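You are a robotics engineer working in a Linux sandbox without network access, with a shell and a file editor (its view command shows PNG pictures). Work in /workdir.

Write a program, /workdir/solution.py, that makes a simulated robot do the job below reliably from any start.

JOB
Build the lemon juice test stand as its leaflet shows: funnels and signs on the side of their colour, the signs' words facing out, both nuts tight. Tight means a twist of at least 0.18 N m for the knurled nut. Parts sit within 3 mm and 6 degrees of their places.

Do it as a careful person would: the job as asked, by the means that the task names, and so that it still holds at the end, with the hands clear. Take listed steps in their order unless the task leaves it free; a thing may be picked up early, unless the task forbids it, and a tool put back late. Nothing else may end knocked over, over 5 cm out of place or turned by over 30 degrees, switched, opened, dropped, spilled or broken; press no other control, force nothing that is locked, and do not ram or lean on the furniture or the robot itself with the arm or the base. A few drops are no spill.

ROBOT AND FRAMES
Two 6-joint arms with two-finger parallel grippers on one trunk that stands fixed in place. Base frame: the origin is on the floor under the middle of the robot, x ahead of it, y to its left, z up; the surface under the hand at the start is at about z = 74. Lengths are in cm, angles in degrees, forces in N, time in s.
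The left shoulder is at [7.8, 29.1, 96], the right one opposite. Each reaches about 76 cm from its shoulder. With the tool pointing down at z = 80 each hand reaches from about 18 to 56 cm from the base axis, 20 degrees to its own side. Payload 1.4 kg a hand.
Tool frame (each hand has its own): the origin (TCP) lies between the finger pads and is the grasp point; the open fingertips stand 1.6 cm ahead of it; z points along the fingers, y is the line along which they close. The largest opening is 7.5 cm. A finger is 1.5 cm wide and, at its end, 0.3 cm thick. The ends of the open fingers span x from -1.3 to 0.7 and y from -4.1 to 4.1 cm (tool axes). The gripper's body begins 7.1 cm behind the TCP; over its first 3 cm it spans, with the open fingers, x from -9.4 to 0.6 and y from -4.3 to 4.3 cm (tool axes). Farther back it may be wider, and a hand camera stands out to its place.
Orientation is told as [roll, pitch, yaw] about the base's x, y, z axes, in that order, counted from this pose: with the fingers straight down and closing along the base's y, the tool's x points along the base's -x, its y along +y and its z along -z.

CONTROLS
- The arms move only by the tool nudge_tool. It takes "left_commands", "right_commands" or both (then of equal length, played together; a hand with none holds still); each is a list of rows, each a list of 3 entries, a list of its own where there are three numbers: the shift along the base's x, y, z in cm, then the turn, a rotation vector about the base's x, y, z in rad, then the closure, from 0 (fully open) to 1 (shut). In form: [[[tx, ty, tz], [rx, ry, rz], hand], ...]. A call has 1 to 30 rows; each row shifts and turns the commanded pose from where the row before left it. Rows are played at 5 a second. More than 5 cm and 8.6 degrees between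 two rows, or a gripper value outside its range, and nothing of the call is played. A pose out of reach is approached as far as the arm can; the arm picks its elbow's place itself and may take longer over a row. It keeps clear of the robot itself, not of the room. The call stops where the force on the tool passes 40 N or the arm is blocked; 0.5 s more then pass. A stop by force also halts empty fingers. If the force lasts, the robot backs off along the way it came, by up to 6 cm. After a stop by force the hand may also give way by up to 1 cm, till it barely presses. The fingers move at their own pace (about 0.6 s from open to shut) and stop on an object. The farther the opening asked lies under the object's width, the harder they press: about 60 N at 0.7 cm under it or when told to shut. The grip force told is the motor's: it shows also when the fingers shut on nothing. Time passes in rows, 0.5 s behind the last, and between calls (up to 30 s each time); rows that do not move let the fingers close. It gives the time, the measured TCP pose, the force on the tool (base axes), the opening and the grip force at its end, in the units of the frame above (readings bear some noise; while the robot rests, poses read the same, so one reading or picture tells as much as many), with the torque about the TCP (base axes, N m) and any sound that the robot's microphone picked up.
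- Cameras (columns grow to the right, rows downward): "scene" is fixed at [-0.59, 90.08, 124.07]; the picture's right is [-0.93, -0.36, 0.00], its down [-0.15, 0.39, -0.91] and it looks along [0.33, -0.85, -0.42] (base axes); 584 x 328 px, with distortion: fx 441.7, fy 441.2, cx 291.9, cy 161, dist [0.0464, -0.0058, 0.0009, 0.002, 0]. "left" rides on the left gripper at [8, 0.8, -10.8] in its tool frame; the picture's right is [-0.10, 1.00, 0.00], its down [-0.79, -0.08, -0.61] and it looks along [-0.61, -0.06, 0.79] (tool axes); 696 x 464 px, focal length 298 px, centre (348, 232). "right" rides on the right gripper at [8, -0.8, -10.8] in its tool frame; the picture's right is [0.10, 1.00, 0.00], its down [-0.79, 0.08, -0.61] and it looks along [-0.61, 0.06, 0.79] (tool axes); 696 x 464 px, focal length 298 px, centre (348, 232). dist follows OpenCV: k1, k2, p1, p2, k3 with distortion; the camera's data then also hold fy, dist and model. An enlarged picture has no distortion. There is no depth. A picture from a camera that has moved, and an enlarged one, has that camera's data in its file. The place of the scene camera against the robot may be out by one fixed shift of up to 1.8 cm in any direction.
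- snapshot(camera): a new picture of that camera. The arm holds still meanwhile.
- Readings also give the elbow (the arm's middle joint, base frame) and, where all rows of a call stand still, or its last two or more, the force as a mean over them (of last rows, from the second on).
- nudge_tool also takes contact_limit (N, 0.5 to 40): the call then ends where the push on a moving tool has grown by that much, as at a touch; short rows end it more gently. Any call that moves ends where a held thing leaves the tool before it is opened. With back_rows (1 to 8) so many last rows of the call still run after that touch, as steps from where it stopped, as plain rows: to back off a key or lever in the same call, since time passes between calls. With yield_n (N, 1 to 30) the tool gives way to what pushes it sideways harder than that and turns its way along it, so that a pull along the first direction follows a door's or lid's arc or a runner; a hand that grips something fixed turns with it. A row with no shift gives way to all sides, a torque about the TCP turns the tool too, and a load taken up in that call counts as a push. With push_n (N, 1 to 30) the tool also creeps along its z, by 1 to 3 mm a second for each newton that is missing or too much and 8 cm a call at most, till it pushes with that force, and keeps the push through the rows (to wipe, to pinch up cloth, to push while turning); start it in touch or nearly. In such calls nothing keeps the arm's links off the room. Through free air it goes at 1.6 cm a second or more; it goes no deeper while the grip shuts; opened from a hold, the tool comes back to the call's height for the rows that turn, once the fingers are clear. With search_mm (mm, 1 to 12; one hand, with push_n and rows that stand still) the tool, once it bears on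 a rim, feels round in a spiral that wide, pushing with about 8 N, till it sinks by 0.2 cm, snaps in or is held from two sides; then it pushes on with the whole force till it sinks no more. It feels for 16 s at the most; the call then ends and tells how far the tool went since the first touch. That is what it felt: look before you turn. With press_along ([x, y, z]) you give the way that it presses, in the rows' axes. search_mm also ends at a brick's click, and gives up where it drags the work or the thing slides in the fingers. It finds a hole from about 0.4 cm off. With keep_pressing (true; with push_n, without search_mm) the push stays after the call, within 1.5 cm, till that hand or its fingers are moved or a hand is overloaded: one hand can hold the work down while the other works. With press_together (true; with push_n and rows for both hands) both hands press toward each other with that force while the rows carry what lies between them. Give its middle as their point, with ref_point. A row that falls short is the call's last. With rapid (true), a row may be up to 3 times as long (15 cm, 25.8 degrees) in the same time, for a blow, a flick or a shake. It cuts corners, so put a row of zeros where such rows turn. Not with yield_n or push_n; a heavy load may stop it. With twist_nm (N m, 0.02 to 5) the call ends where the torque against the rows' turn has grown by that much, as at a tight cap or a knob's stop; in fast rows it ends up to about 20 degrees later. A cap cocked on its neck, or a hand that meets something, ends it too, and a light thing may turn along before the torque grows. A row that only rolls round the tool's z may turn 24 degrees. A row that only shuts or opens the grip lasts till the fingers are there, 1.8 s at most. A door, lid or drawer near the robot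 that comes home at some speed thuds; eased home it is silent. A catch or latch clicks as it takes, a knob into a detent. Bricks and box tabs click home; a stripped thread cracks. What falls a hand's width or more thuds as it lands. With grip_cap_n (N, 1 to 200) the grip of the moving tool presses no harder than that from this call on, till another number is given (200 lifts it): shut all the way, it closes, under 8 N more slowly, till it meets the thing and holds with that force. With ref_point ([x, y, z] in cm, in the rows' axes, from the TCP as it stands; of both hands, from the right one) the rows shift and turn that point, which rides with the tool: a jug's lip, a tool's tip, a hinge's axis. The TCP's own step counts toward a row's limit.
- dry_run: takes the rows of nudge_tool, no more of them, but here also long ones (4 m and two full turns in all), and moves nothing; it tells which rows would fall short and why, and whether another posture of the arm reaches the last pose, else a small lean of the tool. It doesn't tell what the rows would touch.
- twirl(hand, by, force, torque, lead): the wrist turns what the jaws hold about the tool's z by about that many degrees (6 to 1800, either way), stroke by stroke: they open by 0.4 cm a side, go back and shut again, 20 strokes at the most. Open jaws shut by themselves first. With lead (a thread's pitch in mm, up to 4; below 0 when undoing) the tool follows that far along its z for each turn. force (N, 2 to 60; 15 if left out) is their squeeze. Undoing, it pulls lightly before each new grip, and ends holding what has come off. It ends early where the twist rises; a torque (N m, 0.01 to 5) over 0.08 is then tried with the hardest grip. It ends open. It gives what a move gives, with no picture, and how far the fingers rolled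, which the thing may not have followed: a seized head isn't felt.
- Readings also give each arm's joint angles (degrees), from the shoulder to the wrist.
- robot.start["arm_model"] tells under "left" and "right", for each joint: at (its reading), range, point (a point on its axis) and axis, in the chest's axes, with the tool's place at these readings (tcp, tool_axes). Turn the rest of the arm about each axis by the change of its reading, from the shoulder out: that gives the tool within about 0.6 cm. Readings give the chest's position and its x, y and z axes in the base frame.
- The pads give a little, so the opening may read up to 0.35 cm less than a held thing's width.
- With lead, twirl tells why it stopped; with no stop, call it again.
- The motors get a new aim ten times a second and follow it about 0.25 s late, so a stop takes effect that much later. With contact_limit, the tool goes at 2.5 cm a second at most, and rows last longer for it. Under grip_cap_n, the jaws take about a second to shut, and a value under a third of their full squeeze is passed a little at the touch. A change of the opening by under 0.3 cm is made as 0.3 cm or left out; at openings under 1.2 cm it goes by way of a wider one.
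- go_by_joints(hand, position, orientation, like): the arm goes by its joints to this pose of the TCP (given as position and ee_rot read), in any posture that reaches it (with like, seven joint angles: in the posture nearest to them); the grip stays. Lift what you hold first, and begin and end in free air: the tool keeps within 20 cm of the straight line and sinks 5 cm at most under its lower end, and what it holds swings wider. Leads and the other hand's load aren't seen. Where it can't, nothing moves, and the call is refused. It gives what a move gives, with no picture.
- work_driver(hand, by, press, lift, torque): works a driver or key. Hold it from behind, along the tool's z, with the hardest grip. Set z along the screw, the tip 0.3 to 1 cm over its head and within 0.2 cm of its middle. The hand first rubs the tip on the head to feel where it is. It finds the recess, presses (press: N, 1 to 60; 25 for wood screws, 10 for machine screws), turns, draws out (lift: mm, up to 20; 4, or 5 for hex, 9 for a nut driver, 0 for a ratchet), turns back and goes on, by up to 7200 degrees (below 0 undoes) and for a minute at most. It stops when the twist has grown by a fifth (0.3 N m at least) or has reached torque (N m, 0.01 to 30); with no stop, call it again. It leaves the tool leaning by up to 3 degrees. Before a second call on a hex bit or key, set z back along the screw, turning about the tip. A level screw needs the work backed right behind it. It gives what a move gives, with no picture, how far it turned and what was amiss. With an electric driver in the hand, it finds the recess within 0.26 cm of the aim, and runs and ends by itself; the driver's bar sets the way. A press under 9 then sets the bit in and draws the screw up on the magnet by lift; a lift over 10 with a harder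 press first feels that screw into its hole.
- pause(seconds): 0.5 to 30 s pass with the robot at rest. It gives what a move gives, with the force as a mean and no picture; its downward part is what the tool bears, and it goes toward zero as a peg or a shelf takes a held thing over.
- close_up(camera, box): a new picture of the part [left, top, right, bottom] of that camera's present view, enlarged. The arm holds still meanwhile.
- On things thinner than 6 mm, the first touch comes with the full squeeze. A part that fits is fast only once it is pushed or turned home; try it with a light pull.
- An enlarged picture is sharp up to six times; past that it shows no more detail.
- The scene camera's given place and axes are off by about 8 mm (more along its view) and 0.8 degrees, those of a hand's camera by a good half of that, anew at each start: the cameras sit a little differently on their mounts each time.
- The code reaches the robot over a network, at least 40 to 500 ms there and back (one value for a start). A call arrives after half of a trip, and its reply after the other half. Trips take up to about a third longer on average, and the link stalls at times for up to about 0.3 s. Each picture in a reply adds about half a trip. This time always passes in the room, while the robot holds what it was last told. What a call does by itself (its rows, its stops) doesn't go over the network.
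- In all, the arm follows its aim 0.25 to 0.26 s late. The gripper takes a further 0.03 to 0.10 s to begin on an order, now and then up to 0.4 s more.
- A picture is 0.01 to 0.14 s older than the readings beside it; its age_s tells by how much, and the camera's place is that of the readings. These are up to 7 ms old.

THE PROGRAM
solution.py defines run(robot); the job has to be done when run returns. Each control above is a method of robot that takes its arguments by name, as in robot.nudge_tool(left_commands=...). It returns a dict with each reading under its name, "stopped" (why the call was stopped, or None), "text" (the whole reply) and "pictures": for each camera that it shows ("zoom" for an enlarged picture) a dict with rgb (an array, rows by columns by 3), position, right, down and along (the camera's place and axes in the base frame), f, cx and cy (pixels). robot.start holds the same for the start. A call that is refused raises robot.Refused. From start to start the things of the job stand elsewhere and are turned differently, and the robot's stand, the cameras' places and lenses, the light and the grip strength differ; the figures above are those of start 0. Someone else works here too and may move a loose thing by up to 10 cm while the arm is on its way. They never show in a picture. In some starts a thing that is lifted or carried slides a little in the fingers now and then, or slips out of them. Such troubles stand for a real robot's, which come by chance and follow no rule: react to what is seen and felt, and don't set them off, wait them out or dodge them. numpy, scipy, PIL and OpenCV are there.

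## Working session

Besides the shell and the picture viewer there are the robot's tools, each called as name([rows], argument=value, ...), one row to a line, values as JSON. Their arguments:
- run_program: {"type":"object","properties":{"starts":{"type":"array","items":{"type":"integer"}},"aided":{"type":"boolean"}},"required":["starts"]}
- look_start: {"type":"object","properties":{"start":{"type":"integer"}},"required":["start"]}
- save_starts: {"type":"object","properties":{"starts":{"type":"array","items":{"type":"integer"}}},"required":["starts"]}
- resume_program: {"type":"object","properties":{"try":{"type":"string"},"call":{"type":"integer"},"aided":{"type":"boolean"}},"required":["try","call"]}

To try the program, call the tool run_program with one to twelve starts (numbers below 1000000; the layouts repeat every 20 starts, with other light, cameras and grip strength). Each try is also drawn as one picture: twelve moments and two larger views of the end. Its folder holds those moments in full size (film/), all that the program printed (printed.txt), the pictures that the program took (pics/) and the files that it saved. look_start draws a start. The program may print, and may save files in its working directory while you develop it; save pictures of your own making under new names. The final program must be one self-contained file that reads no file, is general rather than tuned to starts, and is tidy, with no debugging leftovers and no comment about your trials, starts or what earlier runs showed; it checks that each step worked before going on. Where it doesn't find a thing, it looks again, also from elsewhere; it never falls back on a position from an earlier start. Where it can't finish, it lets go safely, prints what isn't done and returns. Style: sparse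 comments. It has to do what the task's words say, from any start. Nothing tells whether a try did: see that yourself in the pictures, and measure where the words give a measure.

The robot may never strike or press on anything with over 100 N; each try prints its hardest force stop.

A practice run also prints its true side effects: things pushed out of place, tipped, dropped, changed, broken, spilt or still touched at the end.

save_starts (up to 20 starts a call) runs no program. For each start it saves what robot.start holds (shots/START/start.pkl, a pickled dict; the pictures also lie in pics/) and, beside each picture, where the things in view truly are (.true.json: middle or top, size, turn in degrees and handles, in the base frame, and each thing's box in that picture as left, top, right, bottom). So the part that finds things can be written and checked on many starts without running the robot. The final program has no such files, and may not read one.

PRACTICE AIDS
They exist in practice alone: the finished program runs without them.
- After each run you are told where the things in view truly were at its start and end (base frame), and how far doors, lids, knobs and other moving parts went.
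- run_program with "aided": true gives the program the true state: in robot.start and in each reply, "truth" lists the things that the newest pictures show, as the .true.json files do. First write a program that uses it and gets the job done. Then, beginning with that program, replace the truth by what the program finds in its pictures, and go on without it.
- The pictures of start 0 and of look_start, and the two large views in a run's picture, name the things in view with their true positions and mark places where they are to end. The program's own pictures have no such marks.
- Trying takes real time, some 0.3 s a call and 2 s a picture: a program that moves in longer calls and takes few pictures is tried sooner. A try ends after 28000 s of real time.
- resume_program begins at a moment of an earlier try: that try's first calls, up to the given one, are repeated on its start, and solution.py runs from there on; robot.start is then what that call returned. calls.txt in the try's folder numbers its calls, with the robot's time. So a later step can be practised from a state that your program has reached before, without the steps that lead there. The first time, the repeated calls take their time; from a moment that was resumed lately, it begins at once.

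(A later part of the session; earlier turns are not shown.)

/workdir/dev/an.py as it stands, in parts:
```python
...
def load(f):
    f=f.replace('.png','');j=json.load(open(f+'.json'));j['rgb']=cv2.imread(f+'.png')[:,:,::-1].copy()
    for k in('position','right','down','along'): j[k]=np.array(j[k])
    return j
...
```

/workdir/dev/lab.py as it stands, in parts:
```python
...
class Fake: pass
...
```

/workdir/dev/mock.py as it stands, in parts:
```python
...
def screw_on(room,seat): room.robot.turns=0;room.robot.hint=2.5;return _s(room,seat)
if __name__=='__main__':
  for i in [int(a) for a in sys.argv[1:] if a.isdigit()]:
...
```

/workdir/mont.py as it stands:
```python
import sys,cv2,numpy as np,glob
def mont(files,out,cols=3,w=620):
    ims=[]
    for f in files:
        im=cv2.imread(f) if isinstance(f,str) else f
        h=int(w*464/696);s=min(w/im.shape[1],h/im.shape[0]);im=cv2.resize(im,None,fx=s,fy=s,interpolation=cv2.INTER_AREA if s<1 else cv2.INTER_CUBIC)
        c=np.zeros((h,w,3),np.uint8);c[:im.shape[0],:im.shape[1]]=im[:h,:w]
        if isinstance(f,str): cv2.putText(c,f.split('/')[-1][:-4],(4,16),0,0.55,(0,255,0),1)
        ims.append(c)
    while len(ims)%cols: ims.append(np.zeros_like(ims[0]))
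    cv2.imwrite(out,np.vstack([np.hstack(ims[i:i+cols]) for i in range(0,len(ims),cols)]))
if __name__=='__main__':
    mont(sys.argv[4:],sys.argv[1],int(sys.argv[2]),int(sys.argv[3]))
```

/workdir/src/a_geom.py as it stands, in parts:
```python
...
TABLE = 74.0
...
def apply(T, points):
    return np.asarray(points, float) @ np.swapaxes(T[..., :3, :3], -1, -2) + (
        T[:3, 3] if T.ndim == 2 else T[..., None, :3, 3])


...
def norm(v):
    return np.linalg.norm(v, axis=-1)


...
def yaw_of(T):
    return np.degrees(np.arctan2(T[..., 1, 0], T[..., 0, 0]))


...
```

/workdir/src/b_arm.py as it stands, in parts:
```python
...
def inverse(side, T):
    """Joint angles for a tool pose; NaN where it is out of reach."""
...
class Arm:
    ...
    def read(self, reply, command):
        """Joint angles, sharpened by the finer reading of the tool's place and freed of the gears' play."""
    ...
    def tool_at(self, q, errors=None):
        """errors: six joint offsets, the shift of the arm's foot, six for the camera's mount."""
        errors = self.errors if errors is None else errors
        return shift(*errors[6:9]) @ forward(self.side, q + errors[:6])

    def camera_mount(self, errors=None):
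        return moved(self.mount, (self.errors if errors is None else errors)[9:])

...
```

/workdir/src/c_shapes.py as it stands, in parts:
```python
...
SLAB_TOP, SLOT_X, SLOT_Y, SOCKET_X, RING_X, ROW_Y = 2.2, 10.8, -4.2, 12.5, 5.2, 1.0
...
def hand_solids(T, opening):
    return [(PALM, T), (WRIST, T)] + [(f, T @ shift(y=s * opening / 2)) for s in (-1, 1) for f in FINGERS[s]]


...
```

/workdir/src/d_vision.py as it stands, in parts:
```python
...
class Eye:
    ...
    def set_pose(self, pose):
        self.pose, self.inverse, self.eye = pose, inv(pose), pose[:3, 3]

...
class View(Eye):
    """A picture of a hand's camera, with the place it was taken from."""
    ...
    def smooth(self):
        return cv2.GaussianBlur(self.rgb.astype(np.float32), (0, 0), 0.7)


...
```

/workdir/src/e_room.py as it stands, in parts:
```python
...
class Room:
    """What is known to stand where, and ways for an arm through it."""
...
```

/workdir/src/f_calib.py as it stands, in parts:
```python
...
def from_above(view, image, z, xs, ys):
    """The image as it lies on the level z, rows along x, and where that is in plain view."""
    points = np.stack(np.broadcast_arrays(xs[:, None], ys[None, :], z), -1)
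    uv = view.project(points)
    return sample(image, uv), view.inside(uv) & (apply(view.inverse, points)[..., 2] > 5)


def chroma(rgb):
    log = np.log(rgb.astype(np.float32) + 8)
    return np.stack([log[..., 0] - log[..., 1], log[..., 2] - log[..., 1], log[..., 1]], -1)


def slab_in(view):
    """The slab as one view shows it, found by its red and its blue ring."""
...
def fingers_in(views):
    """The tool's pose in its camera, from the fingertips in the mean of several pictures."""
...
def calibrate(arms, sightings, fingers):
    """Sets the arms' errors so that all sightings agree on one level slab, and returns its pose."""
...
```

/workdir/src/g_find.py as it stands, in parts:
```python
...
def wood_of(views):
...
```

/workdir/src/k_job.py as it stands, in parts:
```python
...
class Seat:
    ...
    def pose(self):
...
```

View /tmp/m.png

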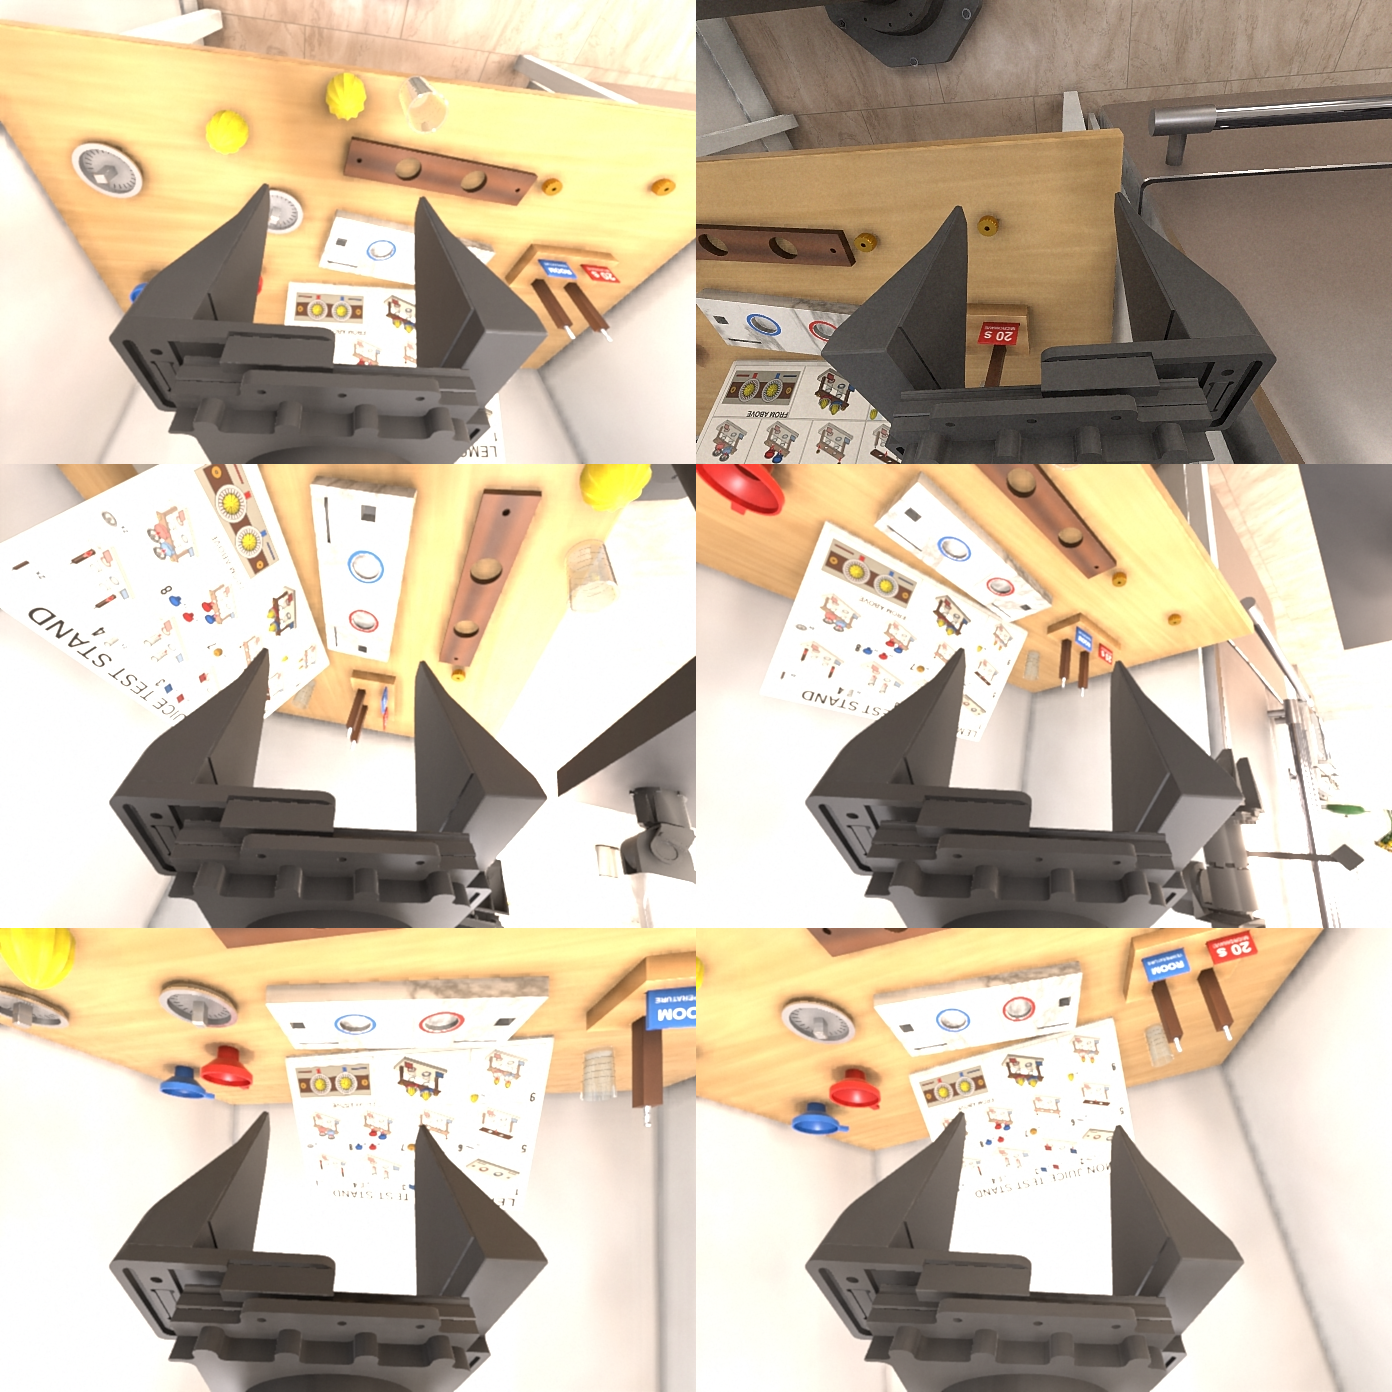

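```bash
cd /workdir && python3 -c "
import cv2,numpy as np,glob
d='runs/067_start251/pics/'
fs=sorted(glob.glob(d+'*zoom*.png'))
print(len(fs))
for f in fs:
    im=cv2.imread(f)[:,:,::-1]; print(f[-14:],im.shape,im.mean((0,1)).round(),(im[...,0]>250).mean().round(2),(im.min(-1)>250).mean().round(2))
ims=[cv2.resize(cv2.imread(f),(522,348)) for f in fs[:9]]
cv2.imwrite('/tmp/m.png',np.vstack([np.hstack(ims[i:i+3]) for i in range(0,len(ims)//3*3,3)]))
"; grep -n "chroma\|likeness\|\.wood" src/*.py | cut -c1-200; grep -l "cand\|take_stock" dev/*.py
```

```text
9
s/086_zoom.png (464, 696, 3) [235. 208. 160.] 0.51 0.05
s/088_zoom.png (464, 696, 3) [236. 203. 157.] 0.59 0.09
s/091_zoom.png (464, 696, 3) [240. 202. 153.] 0.57 0.02
s/117_zoom.png (464, 696, 3) [228. 201. 157.] 0.43 0.04
s/119_zoom.png (464, 696, 3) [224. 186. 142.] 0.39 0.05
s/121_zoom.png (464, 696, 3) [228. 192. 148.] 0.43 0.06
s/131_zoom.png (464, 696, 3) [235. 198. 140.] 0.55 0.0
s/133_zoom.png (464, 696, 3) [240. 201. 146.] 0.61 0.03
s/135_zoom.png (464, 696, 3) [245. 212. 154.] 0.71 0.0
src/f_calib.py:13:def chroma(rgb):
src/f_calib.py:22:    tint, seen = from_above(view, chroma(view.smooth()), TABLE + SLAB_TOP, xs, ys)
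src/g_find.py:21:def likeness(tint, colour):
src/g_find.py:31:        tints.append(chroma(sample(view.rgb, uv[view.inside(uv) & view.sees(points, view.hands, 0.5)])))
src/g_find.py:58:            self.maps.append(np.dstack([likeness(chroma(view.smooth()) - view.arm.wood, colour) * mask, mask]))
src/g_find.py:198:        like = likeness(chroma(view.smooth()) - view.arm.wood, part.colour)
src/i_survey.py:49:        arm.wood = wood_of(own[arm])
dev/l3.py
dev/q7.py
```

View /tmp/m.png

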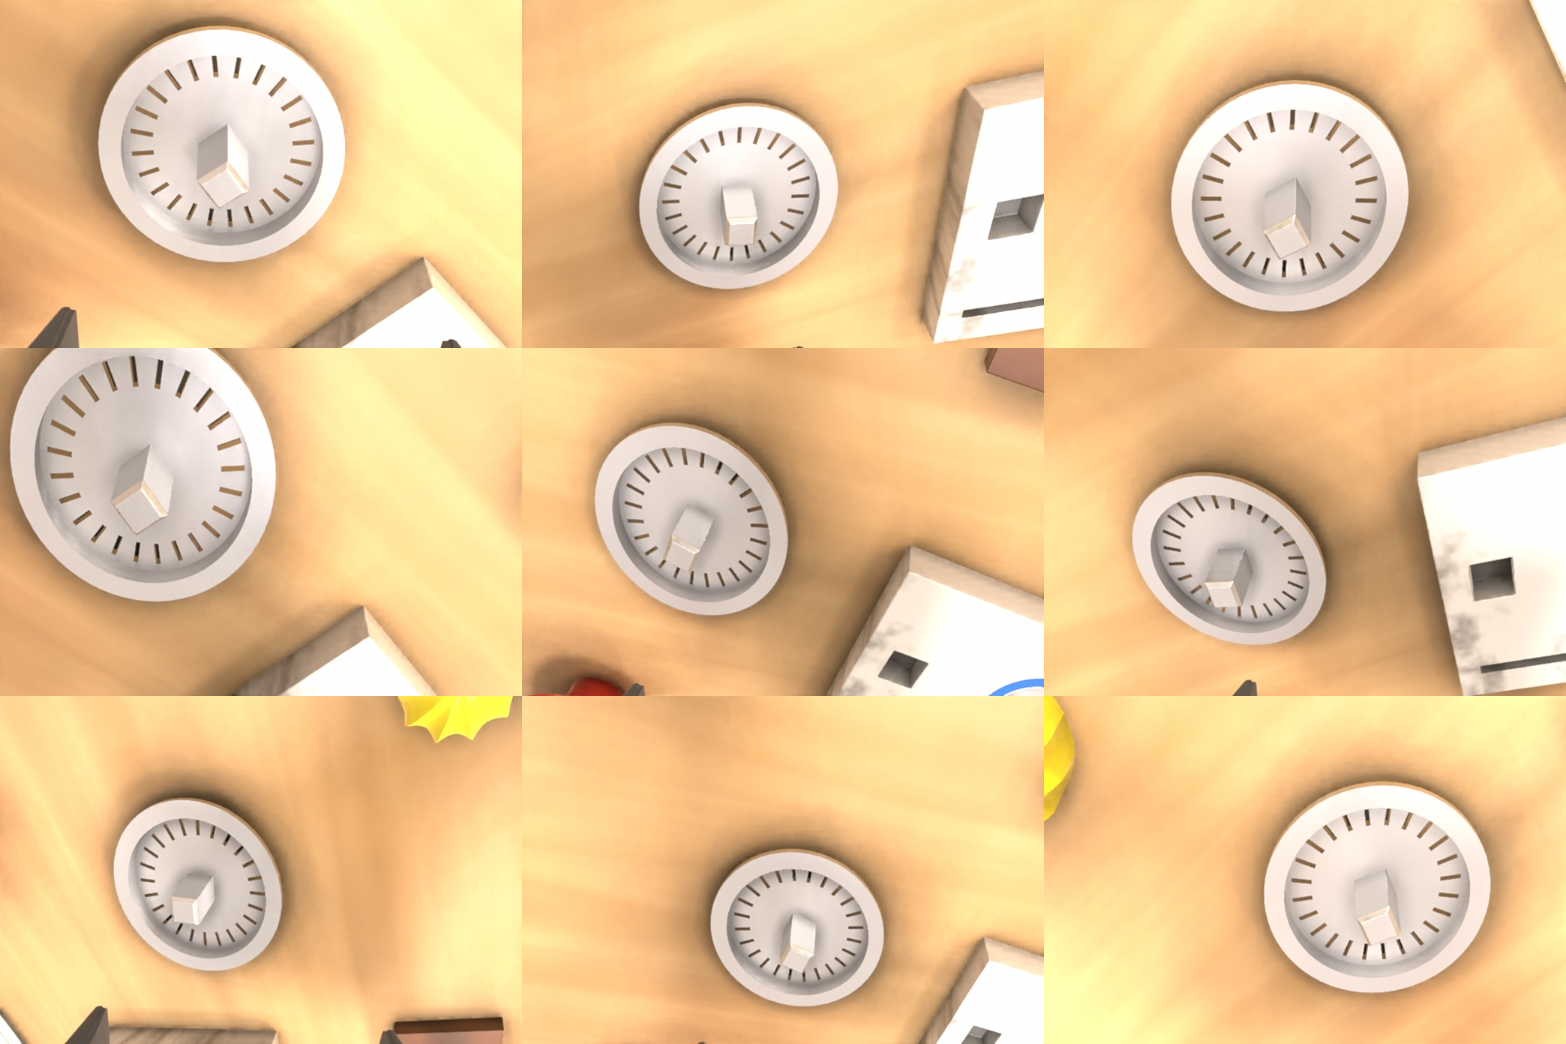

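```bash
cd /workdir && cat dev/q7.py; cat dev/base.py; cat dev/ed.py; ls runs | grep -E "^06[01]|^05[5-7]" | tr '\n' ' '; nproc
```

```text
exec(open('/workdir/dev/lab.py').read())
for d in sys.argv[1:]:
    room,V,slab=bench(d);s=int(d.split('start')[1]);TP=true_parts(s,slab);out=[]
    def say(*a):
        if 'cand' in a[0]:
            e=min(norm(p.pose[:2,3]-a[-1]) for p in TP if p.name==a[1]);out.append((a[1],e<2,a[2],a[3],a[4]))
    t=time.time();f,ok=take_stock(room,slab,V)
    bad=[(p.name,p.pose[:2,3]) for p in room.parts if p.kind!='rack' and min(norm(p.pose[:2,3]-o.pose[:2,3]) for o in TP if o.name==p.name)>1.3]
    print(d,ok,bad,round(time.time()-t))
    print('  true ',' '.join(f'{n[:4]} {a:.2f}/{b:.2f}' for n,e,a,b,c in out if e));print('  false',' '.join(f'{n[:4]} {a:.2f}/{b:.2f}' for n,e,a,b,c in out if not e and a>.2))
import pickle, time
import numpy as np, cv2
from scipy.spatial.transform import Rotation as Ro
R0=np.diag([-1.,1,-1])
SG={'left':-1,'right':1}
def rot(ax,deg):
    v=np.zeros(3);v['xyz'.index(ax)]=np.radians(deg);return Ro.from_rotvec(v).as_matrix()
def ee2R(e): return Ro.from_euler('xyz',e,degrees=True).as_matrix()@R0
def R2ee(R): return Ro.from_matrix(R@R0).as_euler('xyz',degrees=True)
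def fk(h,q):
    s=SG[h];q1,q2,_,q4,q5,q6,q7=q
    R=rot('z',s*q1);p=np.array([6,-30*s,96.])+R@[2,0,0]
    R=R@rot('y',q2);p=p+R@[0,0,26.4]
    R=R@rot('y',q4);p=p+R@[-6,0,24.5]
    R=R@rot('y',q5);p=p+R@[0,0,7.4]
    R=R@rot('x',s*(q6-90))@rot('z',s*q7)
    return p+R@[4.4,0,16.63],R
def ik(h,p,R):
    s=SG[h];w=p-R@[4.4,0,16.63]-[6,-30*s,96.]
    ph=np.degrees(np.arctan2(w[1],w[0]));M=rot('z',-ph)@R
    b=np.degrees(np.arctan2(M[0,2],M[2,2]))%360;c=np.degrees(np.arcsin(-M[1,2]))
    N=rot('x',-c)@rot('y',-b)@M;r=np.degrees(np.arctan2(N[1,0],N[0,0]))
    x=np.hypot(w[0],w[1])-2-7.4*np.sin(np.radians(b));z=w[2]-7.4*np.cos(np.radians(b))
    L1,L2=26.4,np.hypot(6,24.5);d=np.hypot(x,z)
    ce=(d*d-L1*L1-L2*L2)/(2*L1*L2)
    if ce>1: return None
    e=np.arccos(ce);q2=np.degrees(np.arctan2(x,z)-np.arctan2(L2*np.sin(e),L1+L2*np.cos(e)))
    q4=np.degrees(e+np.arctan2(6,24.5))
    return np.array([s*ph,q2,0,q4,b-q2-q4,90+s*c,s*r])
def toolR(yaw=0,tilt=0,roll=0):
    return rot('z',yaw)@rot('y',-tilt)@rot('z',roll)@R0
CAM={'left':(np.array([8,.8,-10.8]),np.array([[-.1,1,0],[-.79,-.08,-.61],[-.61,-.06,.79]]).T),
     'right':(np.array([8,-.8,-10.8]),np.array([[.1,1,0],[-.79,.08,-.61],[-.61,.06,.79]]).T)}
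class Bot:
    def __init__(s,robot):
        s.r=robot;s.log=[];s.last=robot.start;s.cmd={};s.g={'left':0,'right':0}
        for h in SG: s.cmd[h]=s.pose(h)
        s.log.append(('start',{},robot.start,None))
    def pose(s,h): return np.array(s.last[h+'_position']),ee2R(s.last[h+'_ee_rot'])
    def call(s,name,**kw):
        t=time.time();r=getattr(s.r,name)(**kw)
        if 'left_position' in r: s.last=r
        s.log.append((name,kw,r,dict(s.cmd)));s.dt=time.time()-t
        return r
    def move(s,h,p,R=None,g=None,step=3.,rstep=7.,hold=0,**kw):
        p0,Ra=s.cmd[h];p=np.array(p,float);R=Ra if R is None else R
        if g is not None: s.g[h]=g
        rv=Ro.from_matrix(R@Ra.T).as_rotvec()
        n=max(1,int(np.ceil(max(np.linalg.norm(p-p0)/step,np.degrees(np.linalg.norm(rv))/rstep))))
        rows=[[((p-p0)/n).tolist(),(rv/n).tolist(),s.g[h]]]*n+[[[0,0,0],[0,0,0],s.g[h]]]*hold
        s.cmd[h]=(p,R)
        for i in range(0,len(rows),30):
            r=s.call('nudge_tool',**{h+'_commands':rows[i:i+30]},**kw)
            if r['stopped']: break
        pm,Rm=s.pose(h)
        say(h,'t',r['time_s'],'cmd',p.round(2),'err',(pm-p).round(2),np.degrees(Ro.from_matrix(Rm@R.T).as_rotvec()).round(1),'F',r[h+'_contact_force'],'w',r[h+'_grip_width'],r[h+'_finger_force'],r['stopped'],'real %.1f'%s.dt,list(r.get('pictures',{})))
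        return r
    def snap(s,c): return s.call('snapshot',camera=c)['pictures'][c]
    def zoom_at(s,h,X,size,pic=None):
        p,R=s.pose(h);c=p+R@CAM[h][0];v=(R@CAM[h][1]).T@(np.array(X)-c)
        u=298*v[:2]/v[2]+[348,232];w=298*size/v[2]/2
        box=[max(0,u[0]-1.5*w),max(0,u[1]-w),min(696,u[0]+1.5*w),min(464,u[1]+w)]
        return s.call('close_up',camera=h,box=[int(b) for b in box])['pictures']['zoom']
    def look_pose(s,h,X,dist,yaw,tilt,up=20):
        R=toolR(yaw,tilt);d=CAM[h][1]@[0,-np.sin(np.radians(up)),np.cos(np.radians(up))]
        return np.array(X)-R@(CAM[h][0]+dist*d),R
    def save(s): pickle.dump(s.log,open('log.pkl','wb'))
def say(*a): print(*a,file=open('say.txt','a'))
JJ=[0,1,3,4,5,6]
def jac(h,q):
    p,R=fk(h,q);Jm=[]
    for j in JJ:
        p2,R2=fk(h,q+np.eye(7)[j]*.01);Jm.append(np.r_[(p2-p)/100,Ro.from_matrix(R2@R.T).as_rotvec()]/np.radians(.01))
    return np.array(Jm).T
def playq(b,h,Q,**kw):
    rows=[];p0,Ra=b.cmd[h]
    for q in Q:
        p,R=fk(h,q);rows.append([(p-p0).tolist(),Ro.from_matrix(R@Ra.T).as_rotvec().tolist(),b.g[h]]);p0,Ra=p,R
    b.cmd[h]=(p0,Ra)
    for i in range(0,len(rows),30):
        r=b.call('nudge_tool',**{h+'_commands':rows[i:i+30]},**kw)
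        if r['stopped']: break
    return r
def qmeas(b,h):
    q=np.array(b.last[h+'_joint angles'],float);p,R=b.pose(h);p2,R2=fk(h,q);Jm=jac(h,q)
    A=np.vstack([Jm[:3]*100*np.pi/180/.012,Jm[3:]/.04,np.eye(6)/.035])
    y=np.r_[(p-p2)/.012,np.degrees(Ro.from_matrix(R@R2.T).as_rotvec())/.04,np.zeros(6)]
    q[JJ]+=np.linalg.lstsq(A,y,rcond=None)[0];return q
OFF={'left':np.array([-0.14,-0.06,0,0.99,2.22,0.62,0.22]),'right':np.array([0.34,0.16,0,0.35,1.28,2.58,-1.06])}
FR=np.array([.35,1.2,0,.9,1.1,1.,.9]);BI={'left':np.array([0,.1,0,-.7,.2,0,0]),'right':np.array([0,0,0,-.1,0,0,0.])}
def tpose(b,h): return fk(h,qmeas(b,h)+OFF[h])
def goto(b,h,p,R=None,g=None,step=2.5,fix=2,**kw):
    if g is not None: b.g[h]=g
    p=np.array(p,float)
    for it in range(fix+1):
        q0=qmeas(b,h);p0,Ra=fk(h,q0+OFF[h]);R=Ra if R is None else R
        if it and np.linalg.norm(p-p0)<.15: break
        rv=Ro.from_matrix(R@Ra.T).as_rotvec()
        n=int(np.ceil(max(np.linalg.norm(p-p0)/step,np.degrees(np.linalg.norm(rv))/step/2.)*1.5))+2
        Q=[];pq=q0;sg=np.zeros(7)
        for t in np.arange(1,n+1)/n:
            t=t*t*(3-2*t);q=ik(h,p0+(p-p0)*t,Ro.from_rotvec(rv*t).as_matrix()@Ra)-OFF[h]
            d=q-pq;m=np.abs(d)>.1;sg[m]=np.sign(d[m]);pq=np.where(m,q,pq)
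            Q.append(q+BI[h]+sg*FR*min(1,(len(Q)+1)/2))
        r=playq(b,h,Q,**kw)
        if r['stopped']: break
    pm,Rm=tpose(b,h)
    say(h,'t',r['time_s'],'to',p.round(2),'err',(pm-p).round(2),np.degrees(Ro.from_matrix(Rm@R.T).as_rotvec()).round(1),'F',r[h+'_contact_force'],'w',r[h+'_grip_width'],r[h+'_finger_force'],r['stopped'],it)
    return r
def grip(b,h,w,**kw):
    b.g[h]=1-w/7.5;r=b.call('nudge_tool',**{h+'_commands':[[[0,0,0],[0,0,0],b.g[h]]]*3},**kw)
    say(h,'grip',r[h+'_grip_width'],r[h+'_finger_force'],r['stopped']);return r
def truth(b,name,near=None):
    T=[t for t in b.r.start['truth'] if t['name']==name]
    return min(T,key=lambda t:0 if near is None else np.linalg.norm(np.array(t['centre'][:2])-near))
def sub(f,a,b):
    f='/workdir/src/'+[n for n in __import__('os').listdir('/workdir/src') if n.startswith(f)][0];s=open(f).read();assert s.count(a)==1,(f,s.count(a),a);open(f,'w').write(s.replace(a,b))
def between(f,a,z,b):
    """replaces from the start of a up to the start of z (None: end of file)"""
    f='/workdir/src/'+[n for n in __import__('os').listdir('/workdir/src') if n.startswith(f)][0];s=open(f).read();assert s.count(a)==1,(f,s.count(a),a);i=s.index(a);j=s.index(z,i+1) if z else len(s);open(f,'w').write(s[:i]+b+s[j:])
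055_start164 055_start165 055_start166 055_start167 055_start168 055_start169 055_start170 055_start171 055_start172 055_start173 055_start174 055_start175 056_start176 056_start177 056_start178 056_start179 056_start180 056_start181 056_start182 056_start183 057_start184 057_start185 057_start186 057_start187 057_start188 057_start189 057_start190 057_start191 057_start197 057_start203 060_start213 060_start233 060_start253 060_start273 061_start221 061_start223 061_start224 061_start226 061_start227 061_start228 061_start229 061_start230 061_start232 061_start237 061_start293 061_start313 2
```

```bash
cd /workdir && cat dev/lab.py; sed -n '/^def slab_in/,/^def fingers_in/p' src/f_calib.py | head -5; grep -n "slab" src/c_shapes.py
```

```text
import sys,glob,os,pickle,time
sys.path.insert(0,'/workdir')
for _f in sorted(glob.glob('/workdir/src/*.py')): exec(compile(open(_f).read(),_f,'exec'))
from mont import mont
from lay import things
np.set_printoptions(precision=2,suppress=True,linewidth=200)
class Fake: pass
def rundir(n,s=None): return glob.glob(f'/workdir/runs/{int(n):03d}_start{"*" if s is None else s}')[0]
def survey_data(d,cal=True):
    r=Fake();r.start=pickle.load(open(d+'/log.pkl','rb'))[0][2];room=Room(r);A={a.name:a for a in room.arms};V=[]
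    for p in pickle.load(open(d+'/views.pkl','rb')):
        a=A[p['arm']];a.q=a.command=p['posture'];V.append(View(p,a,[]))
    def repose():
        for v in V: T=v.arm.tool_at(v.posture);v.set_pose(T@v.arm.camera_mount());v.hands=hand_solids(T,7.5)
    repose()
    if os.path.exists(d+'/cal.pkl'): S,F=pickle.load(open(d+'/cal.pkl','rb'))
    else:
        S=[(i,v.inverse@f.pose) for i,v in enumerate(V[:18]) for f in [slab_in(v)] if f];F={a.name:fingers_in([v for v in V if v.arm is a]) for a in room.arms}
        pickle.dump((S,F),open(d+'/cal.pkl','wb'))
    S=[(V[i],T) for i,T in S];F={A[k]:f for k,f in F.items()}
    slab=calibrate(room.arms,S,F);repose()
    return room,V,S,F,slab
def overlay(view,shape,T,E=None,size=420,pad=15,col=(0,255,0)):
    if E is None:
        eye=apply(inv(T),view.eye);E=shape.outline(eye)
        for s in shape.solids: E=E[~s.hides(eye,E[:,:3],-.04)]
    u=view.project(apply(T,E[:,:3]));lo=u.min(0)-pad;hi=u.max(0)+pad;k=min(size*1.5/(hi-lo)[0],size/(hi-lo)[1]);c=(lo+hi)/2
    o=np.array([size*.75,size/2])-c*k
    im=cv2.warpAffine((255*(view.rgb[:,:,::-1]/255.)**.75).astype(np.uint8),np.array([[k,0,o[0]],[0,k,o[1]]]),(int(size*1.5),size),flags=cv2.INTER_CUBIC)
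    for p in u*k+o: cv2.circle(im,(int(p[0]*16),int(p[1]*16)),14,col,-1,cv2.LINE_AA,4)
    return im
KIND={'marble slab':'slab','funnel bridge':'bridge','square post':'post','test glass':'glass','knurled nut':'nut','pip sieve':'sieve','reamer cone':'cone','post holder':'rack'}
def true_parts(i,slab=None,T=None):
    out=[]
    for t in (T or things(i%20)):
        n=t['name'];k=KIND.get(n) or n.split()[1];P=standing(t['centre'][0],t['centre'][1],t['foot_top_z'][0],t['yaw'])
        if k=='funnel': P=P@shift(y=.95)
        out.append(Part(k,P,None if n in KIND else n.split()[0]))
    if slab is not None:
        D=slab@inv([p for p in out if p.kind=='slab'][0].pose)
        for p in out: p.pose=D@p.pose
    return out
import io
def fits(d):
    class U(pickle.Unpickler):
        def persistent_load(s,p): return None if p[0]=='r' else globals()[p[1]] if p[0]=='c' else SHAPES[p[1]]
    f=open(d+'/fits.pkl','rb');out=[]
    while True:
        try: out.append(U(f).load())
        except EOFError: return out
def ck(d,call):
    class U(pickle.Unpickler):
        def persistent_load(s,p): return None if p[0]=='r' else globals()[p[1]] if p[0]=='c' else SHAPES[p[1]]
    return U(open(glob.glob(f'{d}/ck_{call:04d}_*')[0],'rb')).load()
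def view_of(d,v):
    V=View.__new__(View);f=f'{d}/p{v["call"]}.png'
    V.rgb=cv2.imread(f)[:,:,::-1].copy();V.size=np.array(V.rgb.shape[1::-1]);V.f=v['f'];V.centre=v['centre'];V.set_pose(v['pose']);V.hands=[(Solid(c),T) for c,T in v['hands']];V.call=v['call'];return V
def refit(d,F,**k): return Fit(SHAPES[F['kind']],F['guess'],k.pop('spread',F['spread']),[view_of(d,v) for v in F['views']],[(Solid(c),T) for c,T in F['others']],**k)
def show(d,calls,out='v/a.png',cols=3,w=620):
    """pictures with the visible edge samples of all fits made on them"""
    FS=fits(d);ims=[]
    for c in calls:
        im=None
        for F in FS:
            for v in F['views']:
                if v['call']!=c: continue
                V=view_of(d,v)
                if im is None: im=cv2.resize((255*(V.rgb[:,:,::-1]/255.)**.75).astype(np.uint8),None,fx=1.5,fy=1.5,interpolation=cv2.INTER_CUBIC)
                f=Fit.__new__(Fit);f.shape=SHAPES[F['kind']];f.views=[V];f.blockers=[[(Solid(c_),T) for c_,T in F['others']]+V.hands]
                E=f.samples(F['pose'])[0]
                for p in (V.project(apply(F['pose'],E[:,:3]))+.5)*1.5-.5: cv2.circle(im,(int(p[0]*16),int(p[1]*16)),30,(0,255,0) if F['match']>.3 else (255,0,255),-1,cv2.LINE_AA,4)
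        if im is None: im=cv2.imread(f'{d}/p{c}.png')
        cv2.putText(im,str(c),(5,30),0,1,(0,255,255),2);ims.append(im)
    mont(ims,out,cols,w)
def dims(make,p0,recs,sig=.1,iters=5,widths=(.2,.15,.1,.07,.05),loose=1.):
    """recs: (dir, fit record). Joint Gauss-Newton on the shape's parameters and all poses."""
    names=list(p0);p=np.array([p0[n] for n in names],float);p_0=p.copy();mk=lambda p:make(**dict(zip(names,p)))
    D=[]
    for d,F in recs:
        f=Fit.__new__(Fit);f.views=[view_of(d,v) for v in F['views']][-1:];f.guess=F['pose'];f.spread=F['spread']*loose;f.images=[v.smooth() for v in f.views]
        f.blockers=[[(Solid(c),T) for c,T in F['others']]+v.hands for v in f.views];f.z=np.zeros(6);D.append(f)
    for width in widths:
      for rep in range(2):
        S=mk(p);Sp=[mk(p+1e-3*e) for e in np.eye(len(p))];H=np.eye(len(p))/sig**2;g=-(p-p_0)/sig**2;keep=[];ms=[]
        for f in D:
            v=f.views[0];poses=f.pose_at(f.z+np.vstack([np.zeros(6),1e-3*np.eye(6)]));T=poses[0];eye=apply(inv(T),v.eye);E=S.outline(eye);m=np.ones(len(E),bool)
            for so in S.solids: m&=~so.hides(eye,E[:,:3],-.04)
            P=apply(T,E[:,:3]);m&=v.inside(v.project(P),5)&v.sees(P,f.blockers[0],-.1)
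            u,n=f.across(v,poses,E[m]);sc=v.scale(T[:3,3]);reach=max(width*sc,2);off,w=f.nearest_edges(f.images[0],u[0],n[0],reach);noise=np.hypot(.5,.015*sc)
            A=((u[1:]-u[0])*n[0]).sum(-1).T/1e-3/noise;b=off/noise
            B=np.array([((v.project(apply(T,o[m,:3]))-u[0])*n[0]).sum(-1)/1e-3/noise if len(o)==len(m) else 0*b for o in (s.outline(eye) for s in Sp)]).T
            w2=.3*w/(1+(b/(reach/noise/2.5))**2);Haa=A.T@(A*w2[:,None])+np.eye(6);Hab=A.T@(B*w2[:,None]);ga=A.T@(w2*b)-f.z;K=np.linalg.inv(Haa)
            H+=B.T@(B*w2[:,None])-Hab.T@K@Hab;g+=B.T@(w2*b)-Hab.T@K@ga;keep.append((K,Hab,ga));ms.append(np.mean(w*np.exp(-.5*(b/1.5)**2)))
        dp=np.linalg.solve(H,g);p=p+dp
        for f,(K,Hab,ga) in zip(D,keep): f.z=f.z+K@(ga-Hab@dp)
    print({n:(round(float(x),3),round(float(s),3)) for n,x,s in zip(names,p,np.sqrt(np.diag(np.linalg.inv(H))))},np.array(ms))
    return mk(p),D
def recs(kind,runs,least=.3):
    return [(rundir(*(r if isinstance(r,tuple) else (r,))),F) for r in runs for F in fits(rundir(*(r if isinstance(r,tuple) else (r,)))) if F['kind']==kind and F['match']>least]
def show_dims(S,D,idx,cols=3):
    mont([overlay(D[i].views[0],S,D[i].pose_at(D[i].z)) for i in idx],'v/a.png',cols,620)
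def motion_log(d,room=None):
    """per nudge call and arm: (call, arm, commands, q before, q after)"""
    L=pickle.load(open(d+'/log.pkl','rb'));k=next(i for i,l in enumerate(L) if l)
    if room is None: r=Fake();r.start=L[k][2];room=Room(r)
    out=[]
    for i,(name,kw,r) in list(enumerate(L))[k+1:] if not k else [(i,L[i]) for i in range(k+1,len(L))]:
        if name!='nudge_tool' or 'refused' in r: continue
        for a in room.arms:
            rows=kw.get(a.name+'_commands')
            if rows:
                T=forward(a.side,a.command);C=[a.command]
                for t,w,_ in rows: T=moved(T,np.r_[t,np.degrees(w)]);C.append(inverse(a.side,T))
                q0=a.q.copy();a.command=C[-1];a.read(r,r['stopped']);out.append((i,a,np.array(C),q0,a.q.copy()))
    return out
def bench(d):
    """room with calibrated arms, survey views, slab pose"""
    L=pickle.load(open(d+'/log.pkl','rb'));n=int(sorted(glob.glob(d+'/ck_*survey*'))[0].split('ck_')[1][:4]);old=ck(d,n)
    r=Fake();r.start=L[0][2];room=Room(r);V=[];A={a.name:a for a in room.arms}
    for a,o in zip(room.arms,old.arms): a.errors=o.errors
    for i,(name,kw,rep) in enumerate(L[:n+1]):
        if 'left_joint angles' in rep:
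            for a in room.arms: a.read(rep,None)
        if name=='snapshot':
            a=A[kw['camera']];p=dict(rep['pictures'][a.name]);p['rgb']=cv2.imread(f'{d}/p{i}.png')[:,:,::-1].copy();v=View(p,a,hand_solids(a.tool,7.5));v.call=i;V.append(v)
    for a in room.arms: a.wood=wood_of([v for v in V if v.arm is a])
    return room,V,old.parts[0].pose
def slab_in(view):
    """The slab as one view shows it, found by its red and its blue ring."""
    cell = 0.3
    xs, ys = np.arange(22, 85, cell), np.arange(-35, 40, cell)
    tint, seen = from_above(view, chroma(view.smooth()), TABLE + SLAB_TOP, xs, ys)
82:    slab = Shape(
137:    return dict(leaflet=leaflet, slab=slab, bridge=bridge, sign=sign, post=post, glass=glass, nut=nut,
150:SHAPES["frame"] = joined(("slab", np.zeros(3)), *(("post", np.array([s * SOCKET_X, ROW_Y, SLAB_TOP - 1.6])) for s in (-1, 1)))
```

```bash
cd /workdir && cat > dev/x2.py <<'E'
exec(open('/workdir/dev/lab.py').read())
def say(*a): pass
def replay(d,last=None,gain=1.0):
    L=pickle.load(open(d+'/log.pkl','rb'))
    if last is None: last=int(sorted(glob.glob(d+'/ck_*survey*'))[0].split('ck_')[1][:4])
    r=Fake();r.start=L[0][2];room=Room(r);V=[];A={a.name:a for a in room.arms}
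    for i,(name,kw,rep) in enumerate(L[:last+1]):
        if 'left_joint angles' in rep:
            for a in room.arms: a.read(rep,None)
        if name=='snapshot':
            a=A[kw['camera']];p=dict(rep['pictures'][a.name]);im=cv2.imread(f'{d}/p{i}.png')[:,:,::-1].copy()
            g=gain[a.name] if isinstance(gain,dict) else gain
            p['rgb']=np.clip(im*g,0,255).astype(np.uint8);v=View(p,a,hand_solids(a.tool,7.5));v.call=i;V.append(v)
    return room,V
def recal(room,V,verbose=False):
    n=18;S=[]
    def repose():
        for v in V: T=v.arm.tool_at(v.posture);v.set_pose(T@v.arm.camera_mount());v.hands=hand_solids(T,7.5)
    for k,v in enumerate(V[:n]):
        f=slab_in(v)
        if verbose: print(v.call,v.arm.name,f and (round(f.match,2),round(f.weakest,2),f.count))
        if f: S.append((v,v.inverse@f.pose))
        if k==3 and S: calibrate(room.arms,S,{});repose()
    F={a:fingers_in([v for v in V[:n] if v.arm is a]) for a in room.arms}
    slab=calibrate(room.arms,S,F);repose()
    for a in room.arms: a.wood=wood_of([v for v in V[:n] if v.arm is a])
    if verbose: print(len(S),[f is not None for f in F.values()],slab[:2,3],yaw_of(slab),[a.errors for a in room.arms],[a.wood for a in room.arms])
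    return slab,len(S)
if __name__=='__main__':
    room,V=replay('runs/067_start251',58)
    _F=Fit
    class Fit(_F):
        def __init__(s,*a,**k):
            super().__init__(*a,**k);print('    fit',round(s.match,2),round(s.weakest,2),s.count,s.pose[:3,3])
    slab,n=recal(room,V,True)
E
python3 dev/x2.py
```

```text
    fit 0.42 0.23 228 [65.32 29.16 73.85]
    fit 0.4 0.23 237 [66.38 29.04 74.44]
    fit 0.36 0.23 224 [66.33 28.93 74.6 ]
2 left None
    fit 0.29 0.19 272 [ 68.83 -25.73  71.14]
    fit 0.26 0.13 264 [ 62.5  -25.57  72.64]
    fit 0.27 0.21 239 [ 62.45 -26.49  74.78]
3 right None
    fit 0.94 0.93 284 [61.65 -2.33 78.  ]
5 left (np.float64(0.94), np.float64(0.93), 284)
    fit 0.26 0.14 284 [ 68.79 -25.24  70.95]
    fit 0.19 0.05 284 [ 61.28 -25.26  74.12]
    fit 0.23 0.15 284 [ 61.82 -25.89  75.53]
6 right None
    fit 0.94 0.94 250 [56.83 -2.27 73.62]
8 left (np.float64(0.94), np.float64(0.94), 250)
    fit 0.29 0.19 257 [ 65.87 -25.23  73.18]
    fit 0.28 0.13 261 [ 61.73 -24.7   75.01]
    fit 0.34 0.24 277 [ 68.69 -21.28  71.12]
9 right None
    fit 0.92 0.9 284 [55.92 -2.23 73.39]
12 left (np.float64(0.92), np.float64(0.9), 284)
    fit 0.92 0.9 284 [56.46 -2.26 74.2 ]
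14 left (np.float64(0.92), np.float64(0.9), 284)
    fit 0.95 0.94 284 [56.95 -2.75 73.69]
16 left (np.float64(0.95), np.float64(0.94), 284)
    fit 0.95 0.94 284 [56.6  -2.24 73.39]
18 left (np.float64(0.95), np.float64(0.94), 284)
    fit 0.96 0.94 284 [57.14 -1.59 73.92]
20 left (np.float64(0.96), np.float64(0.94), 284)
    fit 0.96 0.94 284 [56.2  -1.79 73.92]
22 left (np.float64(0.96), np.float64(0.94), 284)
    fit 0.96 0.93 284 [56.38 -2.05 73.96]
24 left (np.float64(0.96), np.float64(0.93), 284)
    fit 0.75 0.68 284 [57.42 -1.3  73.14]
27 right (np.float64(0.75), np.float64(0.68), 284)
    fit 0.76 0.72 284 [56.96 -1.42 73.19]
29 right (np.float64(0.76), np.float64(0.72), 284)
    fit 0.22 0.06 284 [ 62.58 -27.17  73.92]
    fit 0.26 0.14 284 [ 61.2  -26.45  75.97]
    fit 0.2 0.07 284 [ 69.27 -26.93  74.65]
31 right None
    fit 0.28 0.16 216 [ 66.68 -26.01  73.91]
    fit 0.32 0.22 223 [ 65.46 -24.53  75.85]
    fit 0.25 0.15 212 [ 63.85 -26.69  73.69]
33 right None
    fit 0.82 0.76 284 [57.21 -1.88 72.76]
35 right (np.float64(0.82), np.float64(0.76), 284)
    fit 0.69 0.61 72 [-0.25 -0.31  0.26]
    fit 0.74 0.63 72 [-0.11 -0.15  0.74]
12 [True, True] [56.68 -0.21] 81.51540592460616 [array([ 1.25,  0.21, -0.43,  5.94,  0.13,  0.24,  0.33, -0.04, -0.7 ,  0.27,  0.3 , -0.28, -0.01,  0.02, -0.03]), array([ 1.72, -1.81,  1.69, -1.72,  0.26, -0.91, -0.33,  0.04, -0.58,  0.18,  0.22, -0.69,  0.34, -0.3 ,  0.04])] [array([ 0.21, -0.35,  4.9 ], dtype=float32), array([ 0.09, -0.34,  5.46], dtype=float32)]
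```

```bash
cd /workdir && cat > dev/x3.py <<'E'
__name__='x';exec(open('/workdir/dev/x2.py').read())
room,V=replay('runs/067_start251',58)
slab,n=recal(room,V)
for view in V:
    if view.arm.name=='left' and view.call>12: continue
    cell = 0.3
    xs, ys = np.arange(22, 85, cell), np.arange(-35, 40, cell)
    tint, seen = from_above(view, chroma(view.smooth()), TABLE + SLAB_TOP, xs, ys)
    r = cell * np.hypot(*np.mgrid[-14:15, -14:15])
    band, around = np.abs(r - 2.4) < 0.4, (r < 1.4) | ((r > 3.3) & (r < 4))
    kernel = (band / band.sum() - around / around.sum()).astype(np.float32)
    peaks=[]
    for strength in (tint[..., 0], tint[..., 1] - tint[..., 0]):
        score = cv2.filter2D(strength, -1, kernel) * ndimage.binary_erosion(seen, iterations=8)
        i, j = np.nonzero((score == ndimage.maximum_filter(score, 13)) & (score > 0.03))
        peaks.append([(score[a, b], np.array([xs[a], ys[b]])) for a, b in zip(i, j)])
    pairs = sorted([(min(s, t), red, blue,s,t) for (s, red), (t, blue) in itertools.product(*peaks) if abs(norm(red - blue) - 2 * RING_X) < 1.6],key=lambda p:-p[0])
    R=apply(slab,[RING_X,ROW_Y,0])[:2]
    k=[(i,round(float(p[3]),2),round(float(p[4]),2)) for i,p in enumerate(pairs) if norm(p[1]-R)<1.5 and norm(p[2]-apply(slab,[-RING_X,ROW_Y,0])[:2])<1.5]
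    print(view.call,view.arm.name,len(pairs),k,[round(float(p[0]),2) for p in pairs[:10]])
E
python3 dev/x3.py
```

```text
2 left 229 [(12, 0.09, 0.44)] [0.17, 0.16, 0.15, 0.14, 0.12, 0.12, 0.12, 0.12, 0.1, 0.1]
3 right 405 [] [0.19, 0.19, 0.19, 0.17, 0.15, 0.13, 0.11, 0.11, 0.11, 0.11]
5 left 252 [(0, 0.49, 0.47)] [0.47, 0.28, 0.16, 0.16, 0.15, 0.14, 0.14, 0.14, 0.14, 0.12]
6 right 389 [] [0.2, 0.2, 0.2, 0.16, 0.16, 0.14, 0.11, 0.11, 0.1, 0.1]
8 left 257 [(0, 0.42, 0.46)] [0.42, 0.24, 0.17, 0.17, 0.16, 0.15, 0.15, 0.14, 0.14, 0.13]
9 right 437 [] [0.2, 0.17, 0.17, 0.14, 0.14, 0.14, 0.14, 0.14, 0.12, 0.11]
12 left 240 [(0, 0.42, 0.5)] [0.42, 0.21, 0.21, 0.18, 0.18, 0.16, 0.16, 0.16, 0.16, 0.15]
27 right 241 [(0, 0.16, 0.2)] [0.16, 0.1, 0.1, 0.1, 0.1, 0.1, 0.09, 0.09, 0.08, 0.08]
29 right 309 [(0, 0.22, 0.2)] [0.2, 0.12, 0.09, 0.08, 0.08, 0.08, 0.08, 0.08, 0.08, 0.08]
31 right 350 [] [0.16, 0.16, 0.16, 0.16, 0.15, 0.15, 0.15, 0.14, 0.14, 0.13]
33 right 344 [] [0.22, 0.19, 0.18, 0.15, 0.15, 0.14, 0.13, 0.13, 0.12, 0.11]
35 right 430 [(0, 0.35, 0.42)] [0.35, 0.17, 0.17, 0.14, 0.13, 0.13, 0.12, 0.12, 0.12, 0.11]
37 right 321 [(0, 0.19, 0.15)] [0.15, 0.15, 0.14, 0.13, 0.13, 0.13, 0.12, 0.12, 0.12, 0.11]
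39 right 360 [(1, 0.25, 0.18)] [0.24, 0.18, 0.16, 0.15, 0.15, 0.14, 0.13, 0.13, 0.13, 0.13]
43 right 317 [] [0.25, 0.2, 0.19, 0.19, 0.19, 0.16, 0.16, 0.15, 0.13, 0.13]
46 right 228 [(0, 0.24, 0.21)] [0.21, 0.16, 0.15, 0.15, 0.13, 0.12, 0.09, 0.09, 0.09, 0.09]
49 right 337 [(0, 0.23, 0.2)] [0.2, 0.18, 0.16, 0.16, 0.15, 0.15, 0.15, 0.14, 0.14, 0.13]
52 right 241 [] [0.19, 0.17, 0.17, 0.17, 0.16, 0.14, 0.13, 0.13, 0.13, 0.11]
55 right 311 [(0, 0.26, 0.23)] [0.23, 0.2, 0.2, 0.14, 0.13, 0.12, 0.12, 0.11, 0.1, 0.1]
58 right 190 [] [0.16, 0.16, 0.16, 0.16, 0.16, 0.15, 0.15, 0.15, 0.15, 0.14]
```

```bash
cd /workdir && cat > dev/x4.py <<'E'
__name__='x';exec(open('/workdir/dev/x2.py').read())
room,V=replay('runs/067_start251',58)
ims=[]
for view in V:
    if view.call not in (3,6,9,31,33,35): continue
    cell = 0.3
    xs, ys = np.arange(45, 75, cell), np.arange(-35, 20, cell)
    rgb,_=from_above(view, view.smooth(), TABLE + SLAB_TOP, xs, ys)
    tint, seen = from_above(view, chroma(view.smooth()), TABLE + SLAB_TOP, xs, ys)
    r = cell * np.hypot(*np.mgrid[-14:15, -14:15])
    band, around = np.abs(r - 2.4) < 0.4, (r < 1.4) | ((r > 3.3) & (r < 4))
    kernel = (band / band.sum() - around / around.sum()).astype(np.float32)
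    row=[rgb[...,::-1]]
    for strength in (tint[..., 0], tint[..., 1] - tint[..., 0]):
        score = cv2.filter2D(strength, -1, kernel)
        row.append(np.repeat(np.clip(128+score*400,0,255)[...,None],3,2))
    ims.append(np.hstack(row))
cv2.imwrite('/tmp/m.png',cv2.resize(np.vstack(ims).astype(np.uint8),None,fx=2.4,fy=2.4))
E
python3 dev/x4.py
```

```text
(no output)
```

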